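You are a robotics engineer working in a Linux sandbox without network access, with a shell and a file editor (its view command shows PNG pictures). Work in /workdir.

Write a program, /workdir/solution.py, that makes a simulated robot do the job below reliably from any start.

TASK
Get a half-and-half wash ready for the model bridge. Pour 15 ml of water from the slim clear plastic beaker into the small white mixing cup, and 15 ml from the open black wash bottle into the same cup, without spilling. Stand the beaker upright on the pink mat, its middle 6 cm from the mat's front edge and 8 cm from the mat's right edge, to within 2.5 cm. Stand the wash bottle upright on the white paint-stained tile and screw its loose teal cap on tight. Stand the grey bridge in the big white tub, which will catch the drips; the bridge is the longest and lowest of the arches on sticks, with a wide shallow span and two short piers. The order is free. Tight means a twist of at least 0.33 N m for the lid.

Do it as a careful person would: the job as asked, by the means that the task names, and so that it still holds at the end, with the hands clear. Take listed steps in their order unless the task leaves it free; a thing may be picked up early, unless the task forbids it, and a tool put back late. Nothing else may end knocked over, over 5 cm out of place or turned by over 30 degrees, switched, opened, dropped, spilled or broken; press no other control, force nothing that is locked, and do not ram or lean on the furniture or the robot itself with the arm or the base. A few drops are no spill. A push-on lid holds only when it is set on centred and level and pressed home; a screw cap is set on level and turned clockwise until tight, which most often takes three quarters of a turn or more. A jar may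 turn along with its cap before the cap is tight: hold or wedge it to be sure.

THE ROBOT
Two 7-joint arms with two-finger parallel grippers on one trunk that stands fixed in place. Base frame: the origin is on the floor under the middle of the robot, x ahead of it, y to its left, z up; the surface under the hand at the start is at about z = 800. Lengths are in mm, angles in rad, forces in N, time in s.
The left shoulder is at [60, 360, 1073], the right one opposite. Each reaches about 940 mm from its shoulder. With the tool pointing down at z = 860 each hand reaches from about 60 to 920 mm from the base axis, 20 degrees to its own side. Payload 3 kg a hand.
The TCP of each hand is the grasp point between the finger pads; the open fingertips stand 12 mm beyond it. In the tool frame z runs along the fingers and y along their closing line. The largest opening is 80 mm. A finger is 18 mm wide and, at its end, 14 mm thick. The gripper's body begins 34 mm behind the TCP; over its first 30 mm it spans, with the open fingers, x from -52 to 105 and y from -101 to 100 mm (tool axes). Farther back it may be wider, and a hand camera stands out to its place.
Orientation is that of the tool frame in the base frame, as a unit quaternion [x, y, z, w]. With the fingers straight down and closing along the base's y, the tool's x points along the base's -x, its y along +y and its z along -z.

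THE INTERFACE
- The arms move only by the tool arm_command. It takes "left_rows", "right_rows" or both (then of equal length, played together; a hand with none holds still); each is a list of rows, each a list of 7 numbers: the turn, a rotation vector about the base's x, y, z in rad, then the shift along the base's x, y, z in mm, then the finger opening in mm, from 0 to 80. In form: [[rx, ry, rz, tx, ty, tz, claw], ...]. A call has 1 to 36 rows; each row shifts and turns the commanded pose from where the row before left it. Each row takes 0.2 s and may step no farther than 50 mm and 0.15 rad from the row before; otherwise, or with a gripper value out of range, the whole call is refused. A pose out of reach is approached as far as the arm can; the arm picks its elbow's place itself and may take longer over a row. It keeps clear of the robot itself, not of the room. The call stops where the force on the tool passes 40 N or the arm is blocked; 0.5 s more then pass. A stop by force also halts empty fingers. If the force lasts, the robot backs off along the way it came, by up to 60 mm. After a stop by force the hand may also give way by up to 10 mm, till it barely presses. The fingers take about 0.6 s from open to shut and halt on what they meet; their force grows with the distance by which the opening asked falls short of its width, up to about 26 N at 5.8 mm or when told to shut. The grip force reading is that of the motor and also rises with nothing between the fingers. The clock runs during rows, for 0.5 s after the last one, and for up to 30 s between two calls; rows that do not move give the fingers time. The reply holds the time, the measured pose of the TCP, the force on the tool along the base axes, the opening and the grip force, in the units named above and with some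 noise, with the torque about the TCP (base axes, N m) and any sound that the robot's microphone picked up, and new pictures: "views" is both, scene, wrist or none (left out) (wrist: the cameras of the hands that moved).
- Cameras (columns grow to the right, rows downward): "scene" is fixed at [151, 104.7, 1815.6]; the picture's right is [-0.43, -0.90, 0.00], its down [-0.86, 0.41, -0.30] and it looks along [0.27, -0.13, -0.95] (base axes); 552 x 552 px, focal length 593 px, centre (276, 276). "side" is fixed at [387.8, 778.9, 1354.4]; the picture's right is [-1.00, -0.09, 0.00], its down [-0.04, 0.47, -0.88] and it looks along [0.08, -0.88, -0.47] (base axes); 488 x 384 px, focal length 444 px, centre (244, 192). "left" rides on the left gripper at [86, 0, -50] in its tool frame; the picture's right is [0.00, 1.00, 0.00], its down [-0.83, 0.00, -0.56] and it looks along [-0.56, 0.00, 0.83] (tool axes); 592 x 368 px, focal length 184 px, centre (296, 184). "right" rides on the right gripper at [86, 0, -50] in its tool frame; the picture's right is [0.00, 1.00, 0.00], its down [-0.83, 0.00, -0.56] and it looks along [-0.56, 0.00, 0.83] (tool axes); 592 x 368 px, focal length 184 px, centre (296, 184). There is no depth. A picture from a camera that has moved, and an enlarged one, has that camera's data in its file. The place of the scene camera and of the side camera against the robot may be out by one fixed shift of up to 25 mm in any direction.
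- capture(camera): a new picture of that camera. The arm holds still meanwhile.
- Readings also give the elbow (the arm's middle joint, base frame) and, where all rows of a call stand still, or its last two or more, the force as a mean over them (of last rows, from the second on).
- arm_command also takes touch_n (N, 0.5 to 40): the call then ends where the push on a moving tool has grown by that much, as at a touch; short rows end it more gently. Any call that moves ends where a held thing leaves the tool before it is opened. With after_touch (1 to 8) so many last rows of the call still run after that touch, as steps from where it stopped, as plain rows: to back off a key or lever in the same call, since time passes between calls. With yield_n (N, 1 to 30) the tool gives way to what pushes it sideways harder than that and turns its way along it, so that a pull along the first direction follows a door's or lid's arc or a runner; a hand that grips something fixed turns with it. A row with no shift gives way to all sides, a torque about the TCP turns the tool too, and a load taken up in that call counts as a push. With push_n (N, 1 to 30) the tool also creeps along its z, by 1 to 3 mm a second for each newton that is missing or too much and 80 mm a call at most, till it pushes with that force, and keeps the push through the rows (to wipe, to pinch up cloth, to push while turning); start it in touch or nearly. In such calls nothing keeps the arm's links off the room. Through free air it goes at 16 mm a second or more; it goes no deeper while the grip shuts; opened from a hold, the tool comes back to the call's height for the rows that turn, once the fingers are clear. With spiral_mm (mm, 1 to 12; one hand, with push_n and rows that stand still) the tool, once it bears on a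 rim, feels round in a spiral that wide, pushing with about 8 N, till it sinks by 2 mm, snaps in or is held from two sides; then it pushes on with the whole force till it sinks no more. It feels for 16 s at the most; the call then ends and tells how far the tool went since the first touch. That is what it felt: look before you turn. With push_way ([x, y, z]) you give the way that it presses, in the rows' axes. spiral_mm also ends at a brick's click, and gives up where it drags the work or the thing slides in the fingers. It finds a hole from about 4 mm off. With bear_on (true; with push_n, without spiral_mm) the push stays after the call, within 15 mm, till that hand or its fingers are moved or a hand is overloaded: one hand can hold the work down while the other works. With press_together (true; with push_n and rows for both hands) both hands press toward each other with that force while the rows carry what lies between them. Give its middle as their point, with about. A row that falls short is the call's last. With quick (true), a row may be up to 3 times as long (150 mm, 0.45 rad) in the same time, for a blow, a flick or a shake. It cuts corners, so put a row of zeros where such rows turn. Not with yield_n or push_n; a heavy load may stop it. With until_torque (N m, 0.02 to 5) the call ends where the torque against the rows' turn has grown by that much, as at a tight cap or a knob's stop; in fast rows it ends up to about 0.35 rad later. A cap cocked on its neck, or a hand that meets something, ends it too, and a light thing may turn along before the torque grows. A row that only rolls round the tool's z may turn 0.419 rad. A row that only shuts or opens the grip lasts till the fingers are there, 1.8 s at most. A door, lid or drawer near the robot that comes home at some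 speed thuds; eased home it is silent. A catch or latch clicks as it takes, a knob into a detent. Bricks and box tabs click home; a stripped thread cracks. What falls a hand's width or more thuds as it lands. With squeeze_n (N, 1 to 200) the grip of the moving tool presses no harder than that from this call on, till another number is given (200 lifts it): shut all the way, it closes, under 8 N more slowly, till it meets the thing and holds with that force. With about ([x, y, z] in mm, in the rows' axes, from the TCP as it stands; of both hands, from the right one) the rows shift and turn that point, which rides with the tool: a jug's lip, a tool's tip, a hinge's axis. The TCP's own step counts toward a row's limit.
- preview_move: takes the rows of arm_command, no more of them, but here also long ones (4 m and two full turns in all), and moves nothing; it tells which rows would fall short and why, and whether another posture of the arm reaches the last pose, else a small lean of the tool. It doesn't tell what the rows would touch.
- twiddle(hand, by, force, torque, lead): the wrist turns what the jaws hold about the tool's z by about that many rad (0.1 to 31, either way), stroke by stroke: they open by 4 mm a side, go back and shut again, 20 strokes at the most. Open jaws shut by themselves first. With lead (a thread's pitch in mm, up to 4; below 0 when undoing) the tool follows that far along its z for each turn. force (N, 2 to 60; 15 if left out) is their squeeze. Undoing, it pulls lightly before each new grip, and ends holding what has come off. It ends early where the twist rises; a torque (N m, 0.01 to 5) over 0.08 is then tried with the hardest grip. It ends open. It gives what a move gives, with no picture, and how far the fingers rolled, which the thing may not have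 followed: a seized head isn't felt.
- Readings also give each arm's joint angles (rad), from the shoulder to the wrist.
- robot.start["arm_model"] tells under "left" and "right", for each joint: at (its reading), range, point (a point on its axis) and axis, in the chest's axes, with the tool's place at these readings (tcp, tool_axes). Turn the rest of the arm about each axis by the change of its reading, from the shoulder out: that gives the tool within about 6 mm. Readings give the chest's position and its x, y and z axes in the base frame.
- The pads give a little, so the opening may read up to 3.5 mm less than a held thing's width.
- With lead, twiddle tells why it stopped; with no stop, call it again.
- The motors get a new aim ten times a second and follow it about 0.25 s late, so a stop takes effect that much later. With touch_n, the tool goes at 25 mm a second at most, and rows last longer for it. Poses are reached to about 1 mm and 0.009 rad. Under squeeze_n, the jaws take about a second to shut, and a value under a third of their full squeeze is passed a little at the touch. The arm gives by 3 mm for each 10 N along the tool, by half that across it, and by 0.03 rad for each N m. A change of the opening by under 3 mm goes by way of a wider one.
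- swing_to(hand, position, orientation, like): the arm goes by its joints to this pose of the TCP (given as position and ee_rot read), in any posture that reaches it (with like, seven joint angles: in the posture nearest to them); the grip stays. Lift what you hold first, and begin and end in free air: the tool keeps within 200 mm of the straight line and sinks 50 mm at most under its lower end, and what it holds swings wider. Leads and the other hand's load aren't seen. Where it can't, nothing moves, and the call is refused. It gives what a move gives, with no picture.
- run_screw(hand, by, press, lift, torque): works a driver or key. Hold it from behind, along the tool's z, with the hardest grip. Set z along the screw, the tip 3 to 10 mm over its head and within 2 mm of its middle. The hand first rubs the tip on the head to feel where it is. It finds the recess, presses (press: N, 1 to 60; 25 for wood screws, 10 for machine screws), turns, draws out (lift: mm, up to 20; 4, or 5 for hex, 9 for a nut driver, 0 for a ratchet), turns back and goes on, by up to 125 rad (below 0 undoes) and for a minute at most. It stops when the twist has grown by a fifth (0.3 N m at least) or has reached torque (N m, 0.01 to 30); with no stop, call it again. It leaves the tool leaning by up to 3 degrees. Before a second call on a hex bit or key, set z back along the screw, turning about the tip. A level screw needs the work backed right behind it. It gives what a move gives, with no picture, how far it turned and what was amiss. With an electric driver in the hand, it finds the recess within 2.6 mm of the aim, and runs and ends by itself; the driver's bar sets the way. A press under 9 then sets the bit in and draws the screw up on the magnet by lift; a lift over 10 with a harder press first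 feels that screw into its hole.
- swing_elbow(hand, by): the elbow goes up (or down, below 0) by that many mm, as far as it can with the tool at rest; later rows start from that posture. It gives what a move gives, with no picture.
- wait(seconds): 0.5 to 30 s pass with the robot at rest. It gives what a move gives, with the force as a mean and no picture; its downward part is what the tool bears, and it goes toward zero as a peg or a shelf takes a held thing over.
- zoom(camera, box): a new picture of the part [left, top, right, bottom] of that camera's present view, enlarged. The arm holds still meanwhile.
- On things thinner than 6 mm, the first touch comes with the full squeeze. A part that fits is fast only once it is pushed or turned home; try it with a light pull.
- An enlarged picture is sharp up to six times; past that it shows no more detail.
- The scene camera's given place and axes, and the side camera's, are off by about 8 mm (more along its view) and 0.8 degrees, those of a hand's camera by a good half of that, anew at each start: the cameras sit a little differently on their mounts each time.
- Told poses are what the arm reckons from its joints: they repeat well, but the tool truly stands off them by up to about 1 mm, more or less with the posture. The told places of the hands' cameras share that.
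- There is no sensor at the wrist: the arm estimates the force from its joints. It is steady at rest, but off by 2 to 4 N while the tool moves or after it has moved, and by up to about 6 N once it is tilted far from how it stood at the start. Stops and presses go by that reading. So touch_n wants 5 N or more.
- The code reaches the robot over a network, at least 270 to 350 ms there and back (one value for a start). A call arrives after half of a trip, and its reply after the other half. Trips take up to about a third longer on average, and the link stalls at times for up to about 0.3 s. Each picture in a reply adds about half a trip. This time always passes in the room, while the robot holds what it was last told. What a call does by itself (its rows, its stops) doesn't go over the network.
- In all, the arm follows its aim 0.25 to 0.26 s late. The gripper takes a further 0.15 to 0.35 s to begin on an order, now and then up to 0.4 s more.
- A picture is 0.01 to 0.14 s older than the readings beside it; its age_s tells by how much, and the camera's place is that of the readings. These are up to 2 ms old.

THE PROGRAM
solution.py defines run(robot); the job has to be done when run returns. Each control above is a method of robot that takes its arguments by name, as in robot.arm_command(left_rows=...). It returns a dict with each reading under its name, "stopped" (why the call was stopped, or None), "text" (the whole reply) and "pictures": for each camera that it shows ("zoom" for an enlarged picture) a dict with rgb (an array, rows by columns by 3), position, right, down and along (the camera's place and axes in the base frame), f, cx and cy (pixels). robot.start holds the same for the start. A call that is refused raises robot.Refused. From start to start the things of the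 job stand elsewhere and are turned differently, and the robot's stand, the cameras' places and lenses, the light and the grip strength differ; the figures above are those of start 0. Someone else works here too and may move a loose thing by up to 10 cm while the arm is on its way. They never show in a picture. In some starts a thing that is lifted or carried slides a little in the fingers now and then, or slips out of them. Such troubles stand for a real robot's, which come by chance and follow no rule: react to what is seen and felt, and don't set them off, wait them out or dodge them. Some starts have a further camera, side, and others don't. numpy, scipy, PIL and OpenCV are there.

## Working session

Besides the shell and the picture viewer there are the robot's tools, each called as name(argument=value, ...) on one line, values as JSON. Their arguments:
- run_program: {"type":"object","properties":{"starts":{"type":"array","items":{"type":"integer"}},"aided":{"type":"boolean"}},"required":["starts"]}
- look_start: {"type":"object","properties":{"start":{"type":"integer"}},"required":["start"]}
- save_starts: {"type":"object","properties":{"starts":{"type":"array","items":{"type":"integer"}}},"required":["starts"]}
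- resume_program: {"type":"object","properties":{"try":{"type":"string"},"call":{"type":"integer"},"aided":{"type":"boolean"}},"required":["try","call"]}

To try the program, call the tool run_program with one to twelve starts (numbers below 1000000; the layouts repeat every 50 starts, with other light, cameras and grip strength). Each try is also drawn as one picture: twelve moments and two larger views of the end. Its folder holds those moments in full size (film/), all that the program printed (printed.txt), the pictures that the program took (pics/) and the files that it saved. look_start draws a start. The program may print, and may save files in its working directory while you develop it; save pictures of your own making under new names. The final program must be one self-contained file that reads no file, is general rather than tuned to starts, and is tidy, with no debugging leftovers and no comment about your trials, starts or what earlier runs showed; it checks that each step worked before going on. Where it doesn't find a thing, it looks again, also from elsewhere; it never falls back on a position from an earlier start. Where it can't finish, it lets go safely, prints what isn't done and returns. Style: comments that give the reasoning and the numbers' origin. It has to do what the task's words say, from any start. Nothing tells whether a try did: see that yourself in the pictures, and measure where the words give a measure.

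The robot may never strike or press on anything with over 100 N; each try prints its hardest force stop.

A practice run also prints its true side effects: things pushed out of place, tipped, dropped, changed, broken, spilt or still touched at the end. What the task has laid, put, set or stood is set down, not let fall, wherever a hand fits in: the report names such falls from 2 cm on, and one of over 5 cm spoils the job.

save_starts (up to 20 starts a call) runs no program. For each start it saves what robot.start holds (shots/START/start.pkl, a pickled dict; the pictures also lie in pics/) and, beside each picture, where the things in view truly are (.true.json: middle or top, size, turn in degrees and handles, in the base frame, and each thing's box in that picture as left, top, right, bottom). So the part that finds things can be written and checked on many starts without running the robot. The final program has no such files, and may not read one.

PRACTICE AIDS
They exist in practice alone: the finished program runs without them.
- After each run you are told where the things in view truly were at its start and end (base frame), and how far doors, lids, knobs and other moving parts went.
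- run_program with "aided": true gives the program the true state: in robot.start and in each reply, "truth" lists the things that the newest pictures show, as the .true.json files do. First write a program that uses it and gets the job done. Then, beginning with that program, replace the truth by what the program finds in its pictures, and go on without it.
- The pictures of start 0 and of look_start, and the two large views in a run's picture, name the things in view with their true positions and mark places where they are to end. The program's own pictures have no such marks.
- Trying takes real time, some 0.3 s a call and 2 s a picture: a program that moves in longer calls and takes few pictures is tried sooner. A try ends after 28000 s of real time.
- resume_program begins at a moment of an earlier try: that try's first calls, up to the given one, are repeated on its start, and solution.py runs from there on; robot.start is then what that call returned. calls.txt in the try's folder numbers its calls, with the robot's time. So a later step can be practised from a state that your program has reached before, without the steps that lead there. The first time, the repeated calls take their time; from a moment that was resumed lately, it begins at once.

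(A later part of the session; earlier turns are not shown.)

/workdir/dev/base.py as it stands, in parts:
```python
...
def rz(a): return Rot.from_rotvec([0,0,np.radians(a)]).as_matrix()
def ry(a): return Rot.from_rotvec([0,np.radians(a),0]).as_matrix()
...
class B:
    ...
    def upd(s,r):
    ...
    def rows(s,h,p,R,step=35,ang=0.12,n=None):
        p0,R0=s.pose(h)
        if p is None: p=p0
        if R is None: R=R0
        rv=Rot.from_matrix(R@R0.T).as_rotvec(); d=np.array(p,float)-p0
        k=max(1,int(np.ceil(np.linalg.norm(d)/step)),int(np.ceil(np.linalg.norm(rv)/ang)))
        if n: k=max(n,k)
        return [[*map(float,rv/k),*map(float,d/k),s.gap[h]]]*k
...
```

View /workdir/v/a.png

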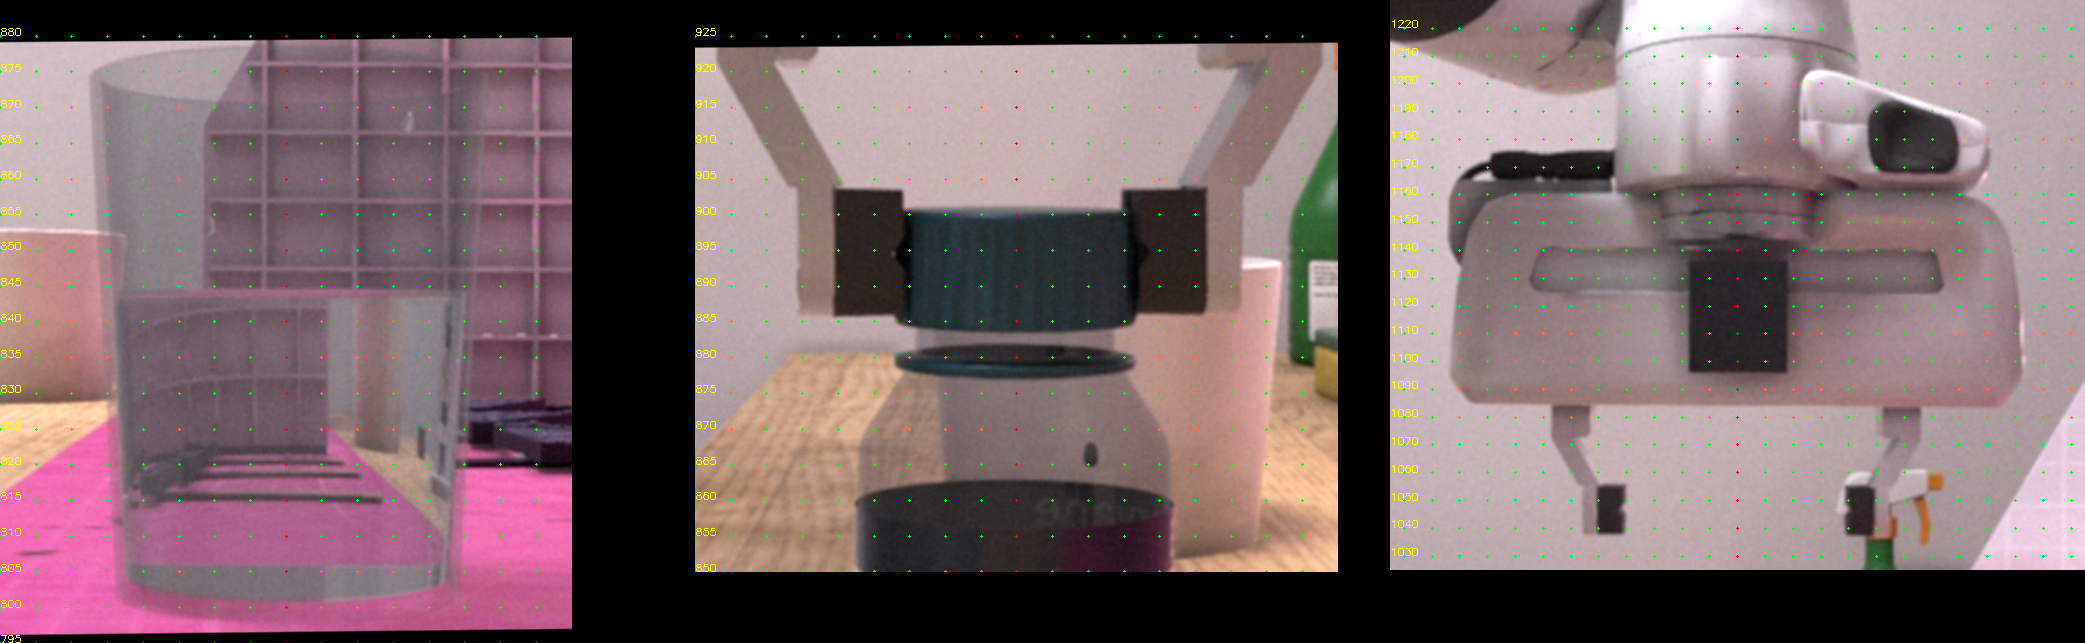

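```bash
cd /workdir && cat > dev/e5.py <<'E'
def aim(h,p): return rz(h)@ry(-p)@np.diag([1.,-1,-1])
def both(b,tl,tr,**kw):
    n=max(len(b.rows('left',*tl,45,.145)),len(b.rows('right',*tr,45,.145)))
    z=[[0,0,0,0,0,0,80]]
    r=b.upd(b.r.arm_command(left_rows=b.rows('left',*tl,45,.145,n)+z,right_rows=b.rows('right',*tr,45,.145,n)+z,**kw))
    print(r['stopped'],r['time'],r['left_joint angles'],r['right_joint angles']); return r
def run(robot):
    b=B(robot); out={h:[robot.start['pictures'][h]] for h in('left','right')}
    for (x,y,z,hd,p) in [(360,190,1100,180,10),(420,400,1040,260,20),(400,400,1110,170,12),(420,230,1060,90,12)]:
        r=both(b,([x,y,z],aim(hd,p)),([x,-y,z],aim(-hd,p)),views='wrist')
        for h in out: out[h].append(r['pictures'][h])
    out['truth']=b.truth
    pickle.dump(out,open('survey.pkl','wb'))
E
cat dev/base.py dev/e5.py > solution.py
```

```text
(no output)
```

run_program(starts=[1,3,13,17,36,41,7,10,18,47], aided=true)

```text
start 1: the program ran to its end; ended at 13 s after 4 calls; force stops 0; side effects: none; picture: runs/008_start1/film.png
truly, at the start (base frame, mm): water beaker middle [447.0, -580.0, 836.0], turned 38.0 degrees; mixing cup middle [428.0, -163.0, 821.0], turned -102.0 degrees; craft mat middle [800.0, -30.0, 792.0], turned -90.0 degrees; wash bottle middle [281.0, -47.0, 845.0], turned -123.0 degrees; palette tile middle [441.0, 24.0, 803.0], turned -78.0 degrees; low model bridge arch middle [771.0, 109.0, 810.0], turned -104.0 degrees; slop tub middle [358.0, 439.0, 840.0], turned 64.0 degrees; booth fan switch middle [706.0, 92.0, 1181.0], turned to -24.0 degrees (shut -24.0, open 24.0); booth light switch middle [720.0, 38.0, 1181.0], turned to 24.0 degrees (shut -24.0, open 24.0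); left-hand brick wing wall middle [595.0, -224.0, 806.0], turned -87.0 degrees; right-hand brick wing wall middle [590.0, -155.0, 806.0], turned -93.0 degrees; flat paintbrush middle [655.0, -390.0, 806.0], turned 86.0 degrees; right-hand stone wing wall middle [595.0, -82.0, 806.0], turned -88.0 degrees; mixing cup middle [710.0, -440.0, 823.0], turned -70.0 degrees; left-hand brick wing wall middle [742.0, -238.0, 806.0], turned -92.0 degrees; left-hand brick wing wall middle [732.0, 273.0, 811.0], turned -121.0 degrees
truly, at the end (base frame, mm): water beaker middle [447.0, -580.0, 836.0], turned 38.0 degrees; mixing cup middle [428.0, -163.0, 821.0], turned -102.0 degrees; craft mat middle [800.0, -30.0, 792.0], turned -90.0 degrees; wash bottle middle [281.0, -47.0, 845.0], turned -123.0 degrees; palette tile middle [441.0, 24.0, 803.0], turned -78.0 degrees; low model bridge arch middle [771.0, 109.0, 810.0], turned -104.0 degrees; slop tub middle [358.0, 439.0, 840.0], turned 64.0 degrees; lid middle [320.0, 120.0, 808.0], turned -90.0 degrees; left-hand brick wing wall middle [595.0, -224.0, 806.0], turned -87.0 degrees; right-hand brick wing wall middle [590.0, -155.0, 806.0], turned -93.0 degrees; booth fan switch middle [706.0, 92.0, 1181.0], turned to -24.0 degrees (shut -24.0, open 24.0); airbrush nozzle cap middle [627.0, 381.0, 811.0], turned -76.0 degrees; right-hand stone wing wall middle [595.0, -82.0, 806.0], turned -88.0 degrees; booth light switch middle [720.0, 38.0, 1181.0], turned to 24.0 degrees (shut -24.0, open 24.0); flat paintbrush middle [655.0, -390.0, 806.0], turned 86.0 degrees; left-hand stone wing wall middle [687.0, 335.0, 811.0], turned -85.0 degrees
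truly, parts that move: booth fan switch turns from -24 (shut) to 24 (open) degrees: -24 at the start, -24 to -24 on the way, -24 at the end; booth light switch turns from -24 (shut) to 24 (open) degrees: 24 at the start, 24 to 24 on the way, 24 at the end
None 2.1 [0.312, -0.564, 0.138, 2.51, 0.148, 1.353, 0.384] [0.23, -0.572, 0.209, 2.51, 0.185, 1.358, 0.349]
None 5.5 [-0.143, -0.454, -0.108, 2.606, 0.298, 1.15, 1.012] [-0.22, -0.45, -0.037, 2.602, 0.332, 1.161, 0.983]
None 9.1 [0.093, -0.543, -0.152, 2.461, -0.12, 1.428, -0.18] [0.016, -0.534, -0.086, 2.459, -0.098, 1.426, -0.202]
None 12.5 [0.504, -0.445, -0.068, 2.543, -0.243, 1.147, -1.012] [0.414, -0.443, 0.016, 2.541, -0.201, 1.141, -1.054]

start 3: the program ran to its end; ended at 13 s after 4 calls; force stops 0; side effects: none; picture: runs/008_start3/film.png
truly, at the start (base frame, mm): water beaker middle [382.0, -531.0, 836.0], turned 14.0 degrees; mixing cup middle [349.0, -181.0, 821.0], turned -143.0 degrees; craft mat middle [850.0, -30.0, 792.0], turned -90.0 degrees; wash bottle middle [317.0, 54.0, 845.0], turned -42.0 degrees; palette tile middle [435.0, -56.0, 803.0], turned 27.0 degrees; low model bridge arch middle [821.0, 109.0, 810.0], turned -104.0 degrees; slop tub middle [463.0, 117.0, 840.0], turned 107.0 degrees; booth fan switch middle [756.0, 92.0, 1181.0], turned to -24.0 degrees (shut -24.0, open 24.0); booth light switch middle [770.0, 38.0, 1181.0], turned to 24.0 degrees (shut -24.0, open 24.0); right-hand stone wing wall middle [645.0, -82.0, 806.0], turned -88.0 degrees; lid middle [370.0, 120.0, 808.0], turned -90.0 degrees; flat paintbrush middle [705.0, -390.0, 806.0], turned 86.0 degrees; left-hand brick wing wall middle [645.0, -224.0, 806.0], turned -87.0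 degrees; left-hand brick wing wall middle [782.0, 274.0, 811.0], turned -121.0 degrees; right-hand brick wing wall middle [640.0, -154.0, 806.0], turned -93.0 degrees; left-hand stone wing wall middle [737.0, 335.0, 811.0], turned -85.0 degrees
truly, at the end (base frame, mm): water beaker middle [382.0, -531.0, 836.0], turned 14.0 degrees; mixing cup middle [349.0, -181.0, 821.0], turned -143.0 degrees; craft mat middle [850.0, -30.0, 792.0], turned -90.0 degrees; wash bottle middle [317.0, 54.0, 845.0], turned -42.0 degrees; palette tile middle [435.0, -56.0, 803.0], turned 27.0 degrees; low model bridge arch middle [821.0, 109.0, 810.0], turned -104.0 degrees; slop tub middle [463.0, 117.0, 840.0], turned 107.0 degrees; lid middle [370.0, 120.0, 808.0], turned -90.0 degrees; left-hand brick wing wall middle [645.0, -224.0, 806.0], turned -87.0 degrees; right-hand brick wing wall middle [640.0, -154.0, 806.0], turned -93.0 degrees; booth fan switch middle [756.0, 92.0, 1181.0], turned to -24.0 degrees (shut -24.0, open 24.0); airbrush nozzle cap middle [676.0, 381.0, 811.0], turned -76.0 degrees; right-hand stone wing wall middle [645.0, -82.0, 806.0], turned -88.0 degrees; flat paintbrush middle [705.0, -390.0, 806.0], turned 86.0 degrees; booth light switch middle [770.0, 38.0, 1181.0], turned to 24.0 degrees (shut -24.0, open 24.0); left-hand stone wing wall middle [737.0, 335.0, 811.0], turned -85.0 degrees
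truly, parts that move: booth fan switch turns from -24 (shut) to 24 (open) degrees: -24 at the start, -24 to -24 on the way, -24 at the end; booth light switch turns from -24 (shut) to 24 (open) degrees: 24 at the start, 24 to 24 on the way, 24 at the end; airbrush trigger slides from 0 (shut) to 4 (open) mm: -0 at the start, -0 to -0 on the way, -0 at the end
None 2.3 [0.394, -0.559, 0.068, 2.512, 0.117, 1.349, 0.417] [0.211, -0.571, 0.229, 2.506, 0.192, 1.365, 0.337]
None 5.7 [-0.072, -0.461, -0.176, 2.609, 0.264, 1.143, 1.044] [-0.239, -0.454, -0.016, 2.606, 0.34, 1.159, 0.977]
None 9.3 [0.19, -0.55, -0.239, 2.457, -0.157, 1.431, -0.141] [-0.002, -0.539, -0.072, 2.464, -0.086, 1.419, -0.208]
None 12.8 [0.606, -0.454, -0.164, 2.543, -0.281, 1.155, -0.981] [0.394, -0.445, 0.033, 2.543, -0.195, 1.141, -1.054]

start 13: the program ran to its end; ended at 13 s after 4 calls; force stops 0; side effects: none; picture: runs/008_start13/film.png
truly, at the start (base frame, mm): water beaker middle [293.0, -379.0, 836.0], turned 1.0 degrees; mixing cup middle [368.0, -92.0, 821.0], turned 27.0 degrees; craft mat middle [800.0, -30.0, 792.0], turned -90.0 degrees; wash bottle middle [288.0, -210.0, 845.0], turned 138.0 degrees; palette tile middle [450.0, 181.0, 805.0], turned 2.0 degrees; low model bridge arch middle [771.0, 109.0, 810.0], turned -104.0 degrees; slop tub middle [291.0, 389.0, 840.0], turned -113.0 degrees; lid middle [320.0, 120.0, 808.0], turned -90.0 degrees; left-hand brick wing wall middle [595.0, -224.0, 806.0], turned -87.0 degrees; flat paintbrush middle [655.0, -390.0, 806.0], turned 86.0 degrees; booth fan switch middle [706.0, 92.0, 1181.0], turned to -24.0 degrees (shut -24.0, open 24.0); booth light switch middle [720.0, 38.0, 1181.0], turned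 to 24.0 degrees (shut -24.0, open 24.0); mixing cup middle [710.0, -440.0, 823.0], turned -70.0 degrees; right-hand brick wing wall middle [590.0, -154.0, 806.0], turned -93.0 degrees; left-hand brick wing wall middle [742.0, -238.0, 806.0], turned -92.0 degrees; right-hand stone wing wall middle [740.0, -173.0, 806.0], turned -87.0 degrees
truly, at the end (base frame, mm): water beaker middle [293.0, -379.0, 836.0], turned 1.0 degrees; mixing cup middle [368.0, -92.0, 821.0], turned 27.0 degrees; craft mat middle [800.0, -30.0, 792.0], turned -90.0 degrees; wash bottle middle [288.0, -210.0, 845.0], turned 138.0 degrees; palette tile middle [450.0, 181.0, 805.0], turned 2.0 degrees; low model bridge arch middle [771.0, 109.0, 810.0], turned -104.0 degrees; slop tub middle [291.0, 389.0, 840.0], turned -113.0 degrees; lid middle [320.0, 120.0, 808.0], turned -90.0 degrees; left-hand brick wing wall middle [595.0, -224.0, 806.0], turned -87.0 degrees; right-hand brick wing wall middle [590.0, -154.0, 806.0], turned -93.0 degrees; booth fan switch middle [706.0, 92.0, 1181.0], turned to -24.0 degrees (shut -24.0, open 24.0); airbrush nozzle cap middle [626.0, 381.0, 811.0], turned -76.0 degrees; right-hand stone wing wall middle [595.0, -82.0, 806.0], turned -88.0 degrees; booth light switch middle [720.0, 38.0, 1181.0], turned to 24.0 degrees (shut -24.0, open 24.0); flat paintbrush middle [655.0, -390.0, 806.0], turned 86.0 degrees; left-hand stone wing wall middle [687.0, 335.0, 811.0], turned -85.0 degrees
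truly, parts that move: booth fan switch turns from -24 (shut) to 24 (open) degrees: -24 at the start, -24 to -24 on the way, -24 at the end; booth light switch turns from -24 (shut) to 24 (open) degrees: 24 at the start, 24 to 24 on the way, 24 at the end; airbrush trigger slides from 0 (shut) to 4 (open) mm: -0 at the start, -0 to -0 on the way, -0 at the end
None 2.1 [0.471, -0.56, 0.0, 2.513, 0.082, 1.346, 0.447] [0.243, -0.571, 0.201, 2.512, 0.178, 1.356, 0.356]
None 5.5 [0.024, -0.469, -0.267, 2.611, 0.225, 1.134, 1.08] [-0.206, -0.452, -0.051, 2.604, 0.33, 1.161, 0.983]
None 9.2 [0.278, -0.569, -0.309, 2.461, -0.194, 1.44, -0.096] [0.03, -0.543, -0.099, 2.466, -0.096, 1.417, -0.202]
None 12.6 [0.695, -0.452, -0.244, 2.532, -0.319, 1.175, -0.949] [0.422, -0.443, 0.007, 2.541, -0.211, 1.141, -1.044]

start 17: the program ran to its end; ended at 13 s after 4 calls; force stops 0; side effects: none; picture: runs/008_start17/film.png
truly, at the start (base frame, mm): water beaker middle [322.0, -517.0, 836.0], turned -70.0 degrees; mixing cup middle [268.0, -126.0, 821.0], turned 132.0 degrees; craft mat middle [750.0, 20.0, 792.0], turned -90.0 degrees; wash bottle middle [371.0, -55.0, 845.0], turned -26.0 degrees; palette tile middle [250.0, 23.0, 803.0], turned -133.0 degrees; low model bridge arch middle [721.0, 159.0, 810.0], turned -104.0 degrees; slop tub middle [348.0, 453.0, 840.0], turned -151.0 degrees; booth fan switch middle [656.0, 142.0, 1181.0], turned to -24.0 degrees (shut -24.0, open 24.0); booth light switch middle [670.0, 88.0, 1181.0], turned to 24.0 degrees (shut -24.0, open 24.0); left-hand brick wing wall middle [545.0, -174.0, 806.0], turned -87.0 degrees; right-hand brick wing wall middle [540.0, -105.0, 806.0], turned -93.0 degrees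; flat paintbrush middle [605.0, -340.0, 806.0], turned 86.0 degrees; right-hand stone wing wall middle [545.0, -32.0, 806.0], turned -88.0 degrees; mixing cup middle [660.0, -390.0, 823.0], turned -70.0 degrees; left-hand brick wing wall middle [692.0, -188.0, 806.0], turned -92.0 degrees; right-hand stone wing wall middle [690.0, -123.0, 806.0], turned -87.0 degrees
truly, at the end (base frame, mm): water beaker middle [322.0, -517.0, 836.0], turned -70.0 degrees; mixing cup middle [268.0, -126.0, 821.0], turned 132.0 degrees; craft mat middle [750.0, 20.0, 792.0], turned -90.0 degrees; wash bottle middle [371.0, -55.0, 845.0], turned -26.0 degrees; palette tile middle [250.0, 23.0, 803.0], turned -133.0 degrees; low model bridge arch middle [721.0, 159.0, 810.0], turned -104.0 degrees; slop tub middle [348.0, 453.0, 840.0], turned -151.0 degrees; booth fan switch middle [656.0, 142.0, 1181.0], turned to -24.0 degrees (shut -24.0, open 24.0); lid middle [270.0, 170.0, 808.0], turned -90.0 degrees; left-hand brick wing wall middle [545.0, -174.0, 806.0], turned -87.0 degrees; booth light switch middle [670.0, 88.0, 1181.0], turned to 24.0 degrees (shut -24.0, open 24.0); right-hand brick wing wall middle [540.0, -105.0, 806.0], turned -93.0 degrees; flat paintbrush middle [605.0, -340.0, 806.0], turned 86.0 degrees; airbrush nozzle cap middle [577.0, 431.0, 811.0], turned -76.0 degrees; right-hand stone wing wall middle [545.0, -32.0, 806.0], turned -88.0 degrees; mixing cup middle [660.0, -390.0, 823.0], turned -70.0 degrees
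truly, parts that move: booth fan switch turns from -24 (shut) to 24 (open) degrees: -24 at the start, -24 to -24 on the way, -24 at the end; booth light switch turns from -24 (shut) to 24 (open) degrees: 24 at the start, 24 to 24 on the way, 24 at the end; airbrush trigger slides from 0 (shut) to 4 (open) mm: -0 at the start, -0 to -0 on the way, -0 at the end
None 2.1 [0.389, -0.56, 0.075, 2.513, 0.117, 1.349, 0.415] [0.269, -0.571, 0.176, 2.513, 0.169, 1.354, 0.361]
None 5.6 [-0.075, -0.461, -0.173, 2.613, 0.271, 1.133, 1.037] [-0.183, -0.45, -0.068, 2.602, 0.316, 1.159, 1.0]
None 9.2 [0.183, -0.559, -0.23, 2.466, -0.162, 1.426, -0.14] [0.051, -0.546, -0.119, 2.468, -0.11, 1.422, -0.194]
None 12.7 [0.599, -0.445, -0.155, 2.536, -0.281, 1.164, -0.979] [0.443, -0.442, -0.014, 2.539, -0.215, 1.145, -1.035]

start 36: the program ran to its end; ended at 13 s after 4 calls; force stops 0; side effects: none; picture: runs/008_start36/film.png
truly, at the start (base frame, mm): water beaker middle [368.0, -279.0, 836.0], turned 80.0 degrees; mixing cup middle [390.0, -145.0, 821.0], turned -150.0 degrees; craft mat middle [850.0, 70.0, 792.0], turned -90.0 degrees; wash bottle middle [495.0, 95.0, 845.0], turned 132.0 degrees; palette tile middle [352.0, -23.0, 803.0], turned -49.0 degrees; low model bridge arch middle [822.0, 209.0, 810.0], turned -104.0 degrees; slop tub middle [376.0, 117.0, 840.0], turned 4.0 degrees; booth fan switch middle [756.0, 192.0, 1181.0], turned to -24.0 degrees (shut -24.0, open 24.0); booth light switch middle [770.0, 138.0, 1181.0], turned to 24.0 degrees (shut -24.0, open 24.0); left-hand brick wing wall middle [645.0, -124.0, 806.0], turned -87.0 degrees; flat paintbrush middle [705.0, -290.0, 806.0], turned 86.0 degrees; right-hand brick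 wing wall middle [640.0, -55.0, 806.0], turned -93.0 degrees; mixing cup middle [760.0, -340.0, 823.0], turned -70.0 degrees; lid middle [370.0, 220.0, 808.0], turned -90.0 degrees; right-hand stone wing wall middle [645.0, 18.0, 806.0], turned -88.0 degrees; left-hand brick wing wall middle [792.0, -138.0, 806.0], turned -92.0 degrees
truly, at the end (base frame, mm): water beaker middle [368.0, -279.0, 836.0], turned 80.0 degrees; mixing cup middle [390.0, -145.0, 821.0], turned -150.0 degrees; craft mat middle [850.0, 70.0, 792.0], turned -90.0 degrees; wash bottle middle [495.0, 95.0, 845.0], turned 132.0 degrees; palette tile middle [352.0, -23.0, 803.0], turned -49.0 degrees; low model bridge arch middle [822.0, 209.0, 810.0], turned -104.0 degrees; slop tub middle [376.0, 117.0, 840.0], turned 4.0 degrees; lid middle [370.0, 220.0, 808.0], turned -90.0 degrees; booth fan switch middle [756.0, 192.0, 1181.0], turned to -24.0 degrees (shut -24.0, open 24.0); left-hand brick wing wall middle [645.0, -124.0, 806.0], turned -87.0 degrees; booth light switch middle [770.0, 138.0, 1181.0], turned to 24.0 degrees (shut -24.0, open 24.0); flat paintbrush middle [705.0, -290.0, 806.0], turned 86.0 degrees; right-hand brick wing wall middle [640.0, -55.0, 806.0], turned -93.0 degrees; right-hand stone wing wall middle [645.0, 18.0, 806.0], turned -88.0 degrees; mixing cup middle [760.0, -340.0, 823.0], turned -70.0 degrees
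truly, parts that move: booth fan switch turns from -24 (shut) to 24 (open) degrees: -24 at the start, -24 to -24 on the way, -24 at the end; booth light switch turns from -24 (shut) to 24 (open) degrees: 24 at the start, 24 to 24 on the way, 24 at the end; airbrush trigger slides from 0 (shut) to 4 (open) mm: -0 at the start, -0 to -0 on the way, -0 at the end
None 2.1 [0.325, -0.562, 0.131, 2.512, 0.143, 1.353, 0.391] [0.288, -0.565, 0.159, 2.512, 0.161, 1.354, 0.367]
None 5.5 [-0.131, -0.459, -0.122, 2.611, 0.3, 1.143, 1.011] [-0.168, -0.456, -0.082, 2.606, 0.311, 1.152, 1.011]
None 9.3 [0.129, -0.55, -0.183, 2.463, -0.138, 1.426, -0.162] [0.068, -0.546, -0.131, 2.464, -0.115, 1.421, -0.188]
None 12.7 [0.517, -0.442, -0.08, 2.539, -0.248, 1.15, -1.011] [0.457, -0.443, -0.024, 2.543, -0.227, 1.141, -1.028]

start 41: the program ran to its end; ended at 13 s after 4 calls; force stops 0; side effects: none; picture: runs/008_start41/film.png
truly, at the start (base frame, mm): water beaker middle [410.0, -152.0, 836.0], turned 168.0 degrees; mixing cup middle [408.0, -70.0, 821.0], turned -56.0 degrees; craft mat middle [900.0, 70.0, 792.0], turned -90.0 degrees; wash bottle middle [547.0, -192.0, 845.0], turned 51.0 degrees; palette tile middle [384.0, 127.0, 803.0], turned 76.0 degrees; low model bridge arch middle [871.0, 209.0, 810.0], turned -104.0 degrees; slop tub middle [544.0, 181.0, 840.0], turned 176.0 degrees; booth fan switch middle [806.0, 192.0, 1181.0], turned to -24.0 degrees (shut -24.0, open 24.0); booth light switch middle [820.0, 138.0, 1181.0], turned to 24.0 degrees (shut -24.0, open 24.0); flat paintbrush middle [755.0, -290.0, 806.0], turned 86.0 degrees; mixing cup middle [810.0, -340.0, 823.0], turned -70.0 degrees; left-hand brick wing wall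 middle [695.0, -124.0, 806.0], turned -87.0 degrees; lid middle [420.0, 220.0, 808.0], turned -90.0 degrees; right-hand brick wing wall middle [690.0, -54.0, 806.0], turned -93.0 degrees; rinse jar middle [860.0, -470.0, 842.0], turned -90.0 degrees; left-hand brick wing wall middle [842.0, -138.0, 806.0], turned -92.0 degrees
truly, at the end (base frame, mm): water beaker middle [410.0, -152.0, 836.0], turned 168.0 degrees; mixing cup middle [408.0, -70.0, 821.0], turned -56.0 degrees; craft mat middle [900.0, 70.0, 792.0], turned -90.0 degrees; wash bottle middle [547.0, -192.0, 845.0], turned 51.0 degrees; palette tile middle [384.0, 127.0, 803.0], turned 76.0 degrees; low model bridge arch middle [871.0, 209.0, 810.0], turned -104.0 degrees; slop tub middle [544.0, 181.0, 840.0], turned 176.0 degrees; lid middle [420.0, 220.0, 808.0], turned -90.0 degrees; booth fan switch middle [806.0, 192.0, 1181.0], turned to -24.0 degrees (shut -24.0, open 24.0); left-hand brick wing wall middle [695.0, -124.0, 806.0], turned -87.0 degrees; flat paintbrush middle [755.0, -290.0, 806.0], turned 86.0 degrees; booth light switch middle [820.0, 138.0, 1181.0], turned to 24.0 degrees (shut -24.0, open 24.0); right-hand brick wing wall middle [690.0, -54.0, 806.0], turned -93.0 degrees; right-hand stone wing wall middle [695.0, 18.0, 806.0], turned -88.0 degrees
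truly, parts that move: booth fan switch turns from -24 (shut) to 24 (open) degrees: -24 at the start, -24 to -24 on the way, -24 at the end; booth light switch turns from -24 (shut) to 24 (open) degrees: 24 at the start, 24 to 24 on the way, 24 at the end
None 2.5 [0.234, -0.572, 0.206, 2.513, 0.183, 1.358, 0.342] [0.253, -0.565, 0.188, 2.508, 0.176, 1.361, 0.354]
None 5.8 [-0.22, -0.452, -0.035, 2.602, 0.33, 1.162, 0.991] [-0.201, -0.456, -0.051, 2.606, 0.316, 1.154, 0.995]
None 9.3 [0.019, -0.541, -0.091, 2.466, -0.094, 1.419, -0.206] [0.037, -0.541, -0.103, 2.466, -0.101, 1.421, -0.194]
None 12.6 [0.414, -0.44, 0.016, 2.541, -0.204, 1.143, -1.052] [0.431, -0.438, -0.002, 2.536, -0.208, 1.147, -1.047]

start 7: the program ran to its end; ended at 13 s after 4 calls; force stops 0; side effects: none; picture: runs/008_start7/film.png
truly, at the start (base frame, mm): water beaker middle [573.0, -498.0, 836.0], turned -98.0 degrees; mixing cup middle [415.0, -148.0, 821.0], turned 23.0 degrees; craft mat middle [850.0, 20.0, 792.0], turned -90.0 degrees; wash bottle middle [495.0, -161.0, 845.0], turned 35.0 degrees; palette tile middle [376.0, -25.0, 803.0], turned 113.0 degrees; low model bridge arch middle [821.0, 159.0, 810.0], turned -104.0 degrees; slop tub middle [484.0, 394.0, 840.0], turned 82.0 degrees; booth fan switch middle [756.0, 142.0, 1181.0], turned to -24.0 degrees (shut -24.0, open 24.0); booth light switch middle [770.0, 88.0, 1181.0], turned to 24.0 degrees (shut -24.0, open 24.0); flat paintbrush middle [705.0, -340.0, 806.0], turned 86.0 degrees; left-hand brick wing wall middle [645.0, -174.0, 806.0], turned -87.0 degrees; mixing cup middle [760.0, -390.0, 823.0], turned -70.0 degrees; right-hand brick wing wall middle [640.0, -105.0, 806.0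], turned -93.0 degrees; left-hand brick wing wall middle [792.0, -188.0, 806.0], turned -92.0 degrees; right-hand stone wing wall middle [645.0, -32.0, 806.0], turned -88.0 degrees; rinse jar middle [810.0, -520.0, 842.0], turned -90.0 degrees
truly, at the end (base frame, mm): water beaker middle [573.0, -498.0, 836.0], turned -98.0 degrees; mixing cup middle [415.0, -148.0, 821.0], turned 23.0 degrees; craft mat middle [850.0, 20.0, 792.0], turned -90.0 degrees; wash bottle middle [495.0, -161.0, 845.0], turned 35.0 degrees; palette tile middle [376.0, -25.0, 803.0], turned 113.0 degrees; low model bridge arch middle [821.0, 159.0, 810.0], turned -104.0 degrees; slop tub middle [484.0, 394.0, 840.0], turned 82.0 degrees; lid middle [370.0, 170.0, 808.0], turned -90.0 degrees; left-hand brick wing wall middle [645.0, -174.0, 806.0], turned -87.0 degrees; booth fan switch middle [756.0, 142.0, 1181.0], turned to -24.0 degrees (shut -24.0, open 24.0); right-hand brick wing wall middle [640.0, -105.0, 806.0], turned -93.0 degrees; flat paintbrush middle [705.0, -340.0, 806.0], turned 86.0 degrees; booth light switch middle [770.0, 88.0, 1181.0], turned to 24.0 degrees (shut -24.0, open 24.0); airbrush nozzle cap middle [677.0, 431.0, 811.0], turned -76.0 degrees; right-hand stone wing wall middle [645.0, -32.0, 806.0], turned -88.0 degrees; airbrush trigger middle [667.0, 550.0, 893.0], slid to -0.0 (shut 0.0, open 4.0)
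truly, parts that move: booth fan switch turns from -24 (shut) to 24 (open) degrees: -24 at the start, -24 to -24 on the way, -24 at the end; booth light switch turns from -24 (shut) to 24 (open) degrees: 24 at the start, 24 to 24 on the way, 24 at the end; airbrush trigger slides from 0 (shut) to 4 (open) mm: -0 at the start, -0 to -0 on the way, -0 at the end
None 2.1 [0.38, -0.562, 0.082, 2.513, 0.12, 1.347, 0.408] [0.243, -0.572, 0.199, 2.512, 0.178, 1.36, 0.349]
None 5.5 [-0.082, -0.459, -0.168, 2.609, 0.278, 1.138, 1.035] [-0.209, -0.449, -0.042, 2.602, 0.326, 1.155, 0.997]
None 9.2 [0.176, -0.553, -0.227, 2.463, -0.155, 1.431, -0.14] [0.028, -0.536, -0.099, 2.456, -0.094, 1.429, -0.202]
None 12.6 [0.565, -0.452, -0.126, 2.546, -0.269, 1.143, -0.995] [0.421, -0.447, 0.01, 2.546, -0.211, 1.138, -1.042]

start 10: the program ran to its end; ended at 13 s after 4 calls; force stops 0; side effects: none; picture: runs/008_start10/film.png
truly, at the start (base frame, mm): water beaker middle [368.0, -205.0, 836.0], turned -10.0 degrees; mixing cup middle [408.0, -128.0, 821.0], turned 117.0 degrees; craft mat middle [900.0, 170.0, 792.0], turned -90.0 degrees; wash bottle middle [511.0, 3.0, 845.0], turned -12.0 degrees; palette tile middle [392.0, 103.0, 803.0], turned 132.0 degrees; low model bridge arch middle [872.0, 309.0, 810.0], turned -104.0 degrees; slop tub middle [543.0, 288.0, 840.0], turned -3.0 degrees; lid middle [420.0, 320.0, 808.0], turned -90.0 degrees; booth fan switch middle [806.0, 292.0, 1181.0], turned to -24.0 degrees (shut -24.0, open 24.0); booth light switch middle [820.0, 238.0, 1181.0], turned to 24.0 degrees (shut -24.0, open 24.0); flat paintbrush middle [755.0, -190.0, 806.0], turned 86.0 degrees; left-hand brick wing wall middle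 [695.0, -24.0, 806.0], turned -87.0 degrees; right-hand brick wing wall middle [690.0, 45.0, 806.0], turned -93.0 degrees; mixing cup middle [810.0, -240.0, 823.0], turned -70.0 degrees; right-hand stone wing wall middle [695.0, 118.0, 806.0], turned -88.0 degrees
truly, at the end (base frame, mm): water beaker middle [368.0, -205.0, 836.0], turned -10.0 degrees; mixing cup middle [408.0, -128.0, 821.0], turned 117.0 degrees; craft mat middle [900.0, 170.0, 792.0], turned -90.0 degrees; wash bottle middle [511.0, 3.0, 845.0], turned -12.0 degrees; palette tile middle [392.0, 103.0, 803.0], turned 132.0 degrees; low model bridge arch middle [872.0, 309.0, 810.0], turned -104.0 degrees; slop tub middle [543.0, 288.0, 840.0], turned -3.0 degrees; lid middle [420.0, 320.0, 808.0], turned -90.0 degrees; booth fan switch middle [806.0, 292.0, 1181.0], turned to -24.0 degrees (shut -24.0, open 24.0); right-hand stone wing wall middle [695.0, 118.0, 806.0], turned -88.0 degrees; booth light switch middle [820.0, 238.0, 1181.0], turned to 24.0 degrees (shut -24.0, open 24.0); flat paintbrush middle [755.0, -190.0, 806.0], turned 86.0 degrees; right-hand brick wing wall middle [690.0, 45.0, 806.0], turned -93.0 degrees; left-hand brick wing wall middle [695.0, -24.0, 806.0], turned -87.0 degrees
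truly, parts that move: booth fan switch turns from -24 (shut) to 24 (open) degrees: -24 at the start, -24 to -24 on the way, -24 at the end; booth light switch turns from -24 (shut) to 24 (open) degrees: 24 at the start, 24 to 24 on the way, 24 at the end
None 1.8 [0.197, -0.576, 0.239, 2.508, 0.197, 1.367, 0.333] [0.363, -0.562, 0.096, 2.512, 0.126, 1.349, 0.403]
None 5.2 [-0.251, -0.445, -0.005, 2.602, 0.346, 1.161, 0.974] [-0.096, -0.459, -0.155, 2.609, 0.286, 1.14, 1.028]
None 8.7 [-0.012, -0.543, -0.065, 2.464, -0.082, 1.422, -0.222] [0.162, -0.559, -0.213, 2.466, -0.152, 1.429, -0.15]
None 12.2 [0.384, -0.442, 0.04, 2.541, -0.19, 1.136, -1.066] [0.55, -0.445, -0.113, 2.538, -0.258, 1.152, -1.004]

start 18: the program ran to its end; ended at 13 s after 4 calls; force stops 0; side effects: none; picture: runs/008_start18/film.png
truly, at the start (base frame, mm): water beaker middle [385.0, -204.0, 836.0], turned -20.0 degrees; mixing cup middle [310.0, -180.0, 821.0], turned 175.0 degrees; craft mat middle [850.0, 20.0, 792.0], turned -90.0 degrees; wash bottle middle [472.0, -68.0, 845.0], turned 157.0 degrees; palette tile middle [366.0, -43.0, 803.0], turned -165.0 degrees; low model bridge arch middle [821.0, 159.0, 810.0], turned -104.0 degrees; slop tub middle [452.0, 386.0, 840.0], turned -142.0 degrees; booth fan switch middle [756.0, 142.0, 1181.0], turned to -24.0 degrees (shut -24.0, open 24.0); booth light switch middle [770.0, 88.0, 1181.0], turned to 24.0 degrees (shut -24.0, open 24.0); lid middle [370.0, 170.0, 808.0], turned -90.0 degrees; left-hand brick wing wall middle [645.0, -174.0, 806.0], turned -87.0 degrees; right-hand brick wing wall middle [640.0, -104.0, 806.0], turned -93.0 degrees; left-hand brick wing wall middle [782.0, 324.0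, 811.0], turned -121.0 degrees; right-hand stone wing wall middle [645.0, -32.0, 806.0], turned -88.0 degrees; left-hand stone wing wall middle [737.0, 385.0, 811.0], turned -85.0 degrees; flat paintbrush middle [705.0, -340.0, 806.0], turned 86.0 degrees
truly, at the end (base frame, mm): water beaker middle [385.0, -204.0, 836.0], turned -20.0 degrees; mixing cup middle [310.0, -180.0, 821.0], turned 175.0 degrees; craft mat middle [850.0, 20.0, 792.0], turned -90.0 degrees; wash bottle middle [472.0, -68.0, 845.0], turned 157.0 degrees; palette tile middle [366.0, -43.0, 803.0], turned -165.0 degrees; low model bridge arch middle [821.0, 159.0, 810.0], turned -104.0 degrees; slop tub middle [452.0, 386.0, 840.0], turned -142.0 degrees; lid middle [370.0, 170.0, 808.0], turned -90.0 degrees; left-hand brick wing wall middle [645.0, -174.0, 806.0], turned -87.0 degrees; booth fan switch middle [756.0, 142.0, 1181.0], turned to -24.0 degrees (shut -24.0, open 24.0); right-hand brick wing wall middle [640.0, -104.0, 806.0], turned -93.0 degrees; flat paintbrush middle [705.0, -340.0, 806.0], turned 86.0 degrees; booth light switch middle [770.0, 88.0, 1181.0], turned to 24.0 degrees (shut -24.0, open 24.0); right-hand stone wing wall middle [645.0, -32.0, 806.0], turned -88.0 degrees; mixing cup middle [760.0, -390.0, 823.0], turned -70.0 degrees; left-hand stone wing wall middle [737.0, 385.0, 811.0], turned -85.0 degrees
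truly, parts that move: booth fan switch turns from -24 (shut) to 24 (open) degrees: -24 at the start, -24 to -24 on the way, -24 at the end; booth light switch turns from -24 (shut) to 24 (open) degrees: 24 at the start, 24 to 24 on the way, 24 at the end
None 2.0 [0.297, -0.567, 0.154, 2.512, 0.157, 1.351, 0.375] [0.241, -0.571, 0.201, 2.512, 0.182, 1.356, 0.353]
None 5.5 [-0.159, -0.454, -0.093, 2.606, 0.307, 1.152, 1.009] [-0.209, -0.45, -0.045, 2.602, 0.328, 1.161, 0.986]
None 9.0 [0.077, -0.545, -0.141, 2.464, -0.117, 1.424, -0.19] [0.028, -0.539, -0.096, 2.463, -0.099, 1.422, -0.204]
None 12.4 [0.466, -0.436, -0.033, 2.538, -0.223, 1.147, -1.028] [0.421, -0.443, 0.009, 2.541, -0.204, 1.14, -1.049]

start 47: the program ran to its end; ended at 13 s after 4 calls; force stops 0; side effects: none; picture: runs/008_start47/film.png
truly, at the start (base frame, mm): water beaker middle [438.0, -363.0, 836.0], turned 175.0 degrees; mixing cup middle [363.0, -119.0, 821.0], turned -22.0 degrees; craft mat middle [900.0, 20.0, 792.0], turned -90.0 degrees; wash bottle middle [379.0, -198.0, 845.0], turned -149.0 degrees; palette tile middle [553.0, 199.0, 805.0], turned 76.0 degrees; low model bridge arch middle [871.0, 159.0, 810.0], turned -104.0 degrees; slop tub middle [506.0, 367.0, 840.0], turned -129.0 degrees; booth fan switch middle [806.0, 142.0, 1181.0], turned to -24.0 degrees (shut -24.0, open 24.0); booth light switch middle [820.0, 88.0, 1181.0], turned to 24.0 degrees (shut -24.0, open 24.0); lid middle [420.0, 170.0, 808.0], turned -90.0 degrees; right-hand stone wing wall middle [695.0, -32.0, 806.0], turned -88.0 degrees; right-hand brick wing wall middle [690.0, -104.0, 806.0], turned -93.0 degrees; left-hand brick wing wall middle [695.0, -174.0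, 806.0], turned -87.0 degrees; left-hand brick wing wall middle [832.0, 324.0, 811.0], turned -121.0 degrees
truly, at the end (base frame, mm): water beaker middle [438.0, -363.0, 836.0], turned 175.0 degrees; mixing cup middle [363.0, -119.0, 821.0], turned -22.0 degrees; craft mat middle [900.0, 20.0, 792.0], turned -90.0 degrees; wash bottle middle [379.0, -198.0, 845.0], turned -149.0 degrees; palette tile middle [553.0, 199.0, 805.0], turned 76.0 degrees; low model bridge arch middle [871.0, 159.0, 810.0], turned -104.0 degrees; slop tub middle [506.0, 367.0, 840.0], turned -129.0 degrees; lid middle [420.0, 170.0, 808.0], turned -90.0 degrees; left-hand brick wing wall middle [695.0, -174.0, 806.0], turned -87.0 degrees; booth fan switch middle [806.0, 142.0, 1181.0], turned to -24.0 degrees (shut -24.0, open 24.0); right-hand brick wing wall middle [690.0, -104.0, 806.0], turned -93.0 degrees; flat paintbrush middle [755.0, -340.0, 806.0], turned 86.0 degrees; booth light switch middle [820.0, 88.0, 1181.0], turned to 24.0 degrees (shut -24.0, open 24.0); airbrush nozzle cap middle [726.0, 431.0, 811.0], turned -76.0 degrees; right-hand stone wing wall middle [695.0, -32.0, 806.0], turned -88.0 degrees
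truly, parts that move: booth fan switch turns from -24 (shut) to 24 (open) degrees: -24 at the start, -24 to -24 on the way, -24 at the end; booth light switch turns from -24 (shut) to 24 (open) degrees: 24 at the start, 24 to 24 on the way, 24 at the end; airbrush trigger slides from 0 (shut) to 4 (open) mm: -0 at the start, -0 to -0 on the way, -0 at the end
None 2.3 [0.323, -0.565, 0.133, 2.515, 0.143, 1.347, 0.389] [0.22, -0.574, 0.218, 2.51, 0.192, 1.361, 0.342]
None 5.7 [-0.134, -0.459, -0.119, 2.608, 0.297, 1.148, 1.012] [-0.232, -0.45, -0.026, 2.602, 0.335, 1.162, 0.979]
None 9.3 [0.099, -0.543, -0.161, 2.461, -0.126, 1.428, -0.178] [0.007, -0.538, -0.08, 2.463, -0.093, 1.421, -0.213]
None 12.8 [0.51, -0.442, -0.075, 2.539, -0.244, 1.15, -1.011] [0.401, -0.447, 0.024, 2.546, -0.197, 1.134, -1.052]
```

```bash
ls /workdir/runs
```

```text
004_start0
005_start0
006_start0
007_start0
008_start1
008_start10
008_start13
008_start17
008_start18
008_start3
008_start36
008_start41
008_start47
008_start7
```

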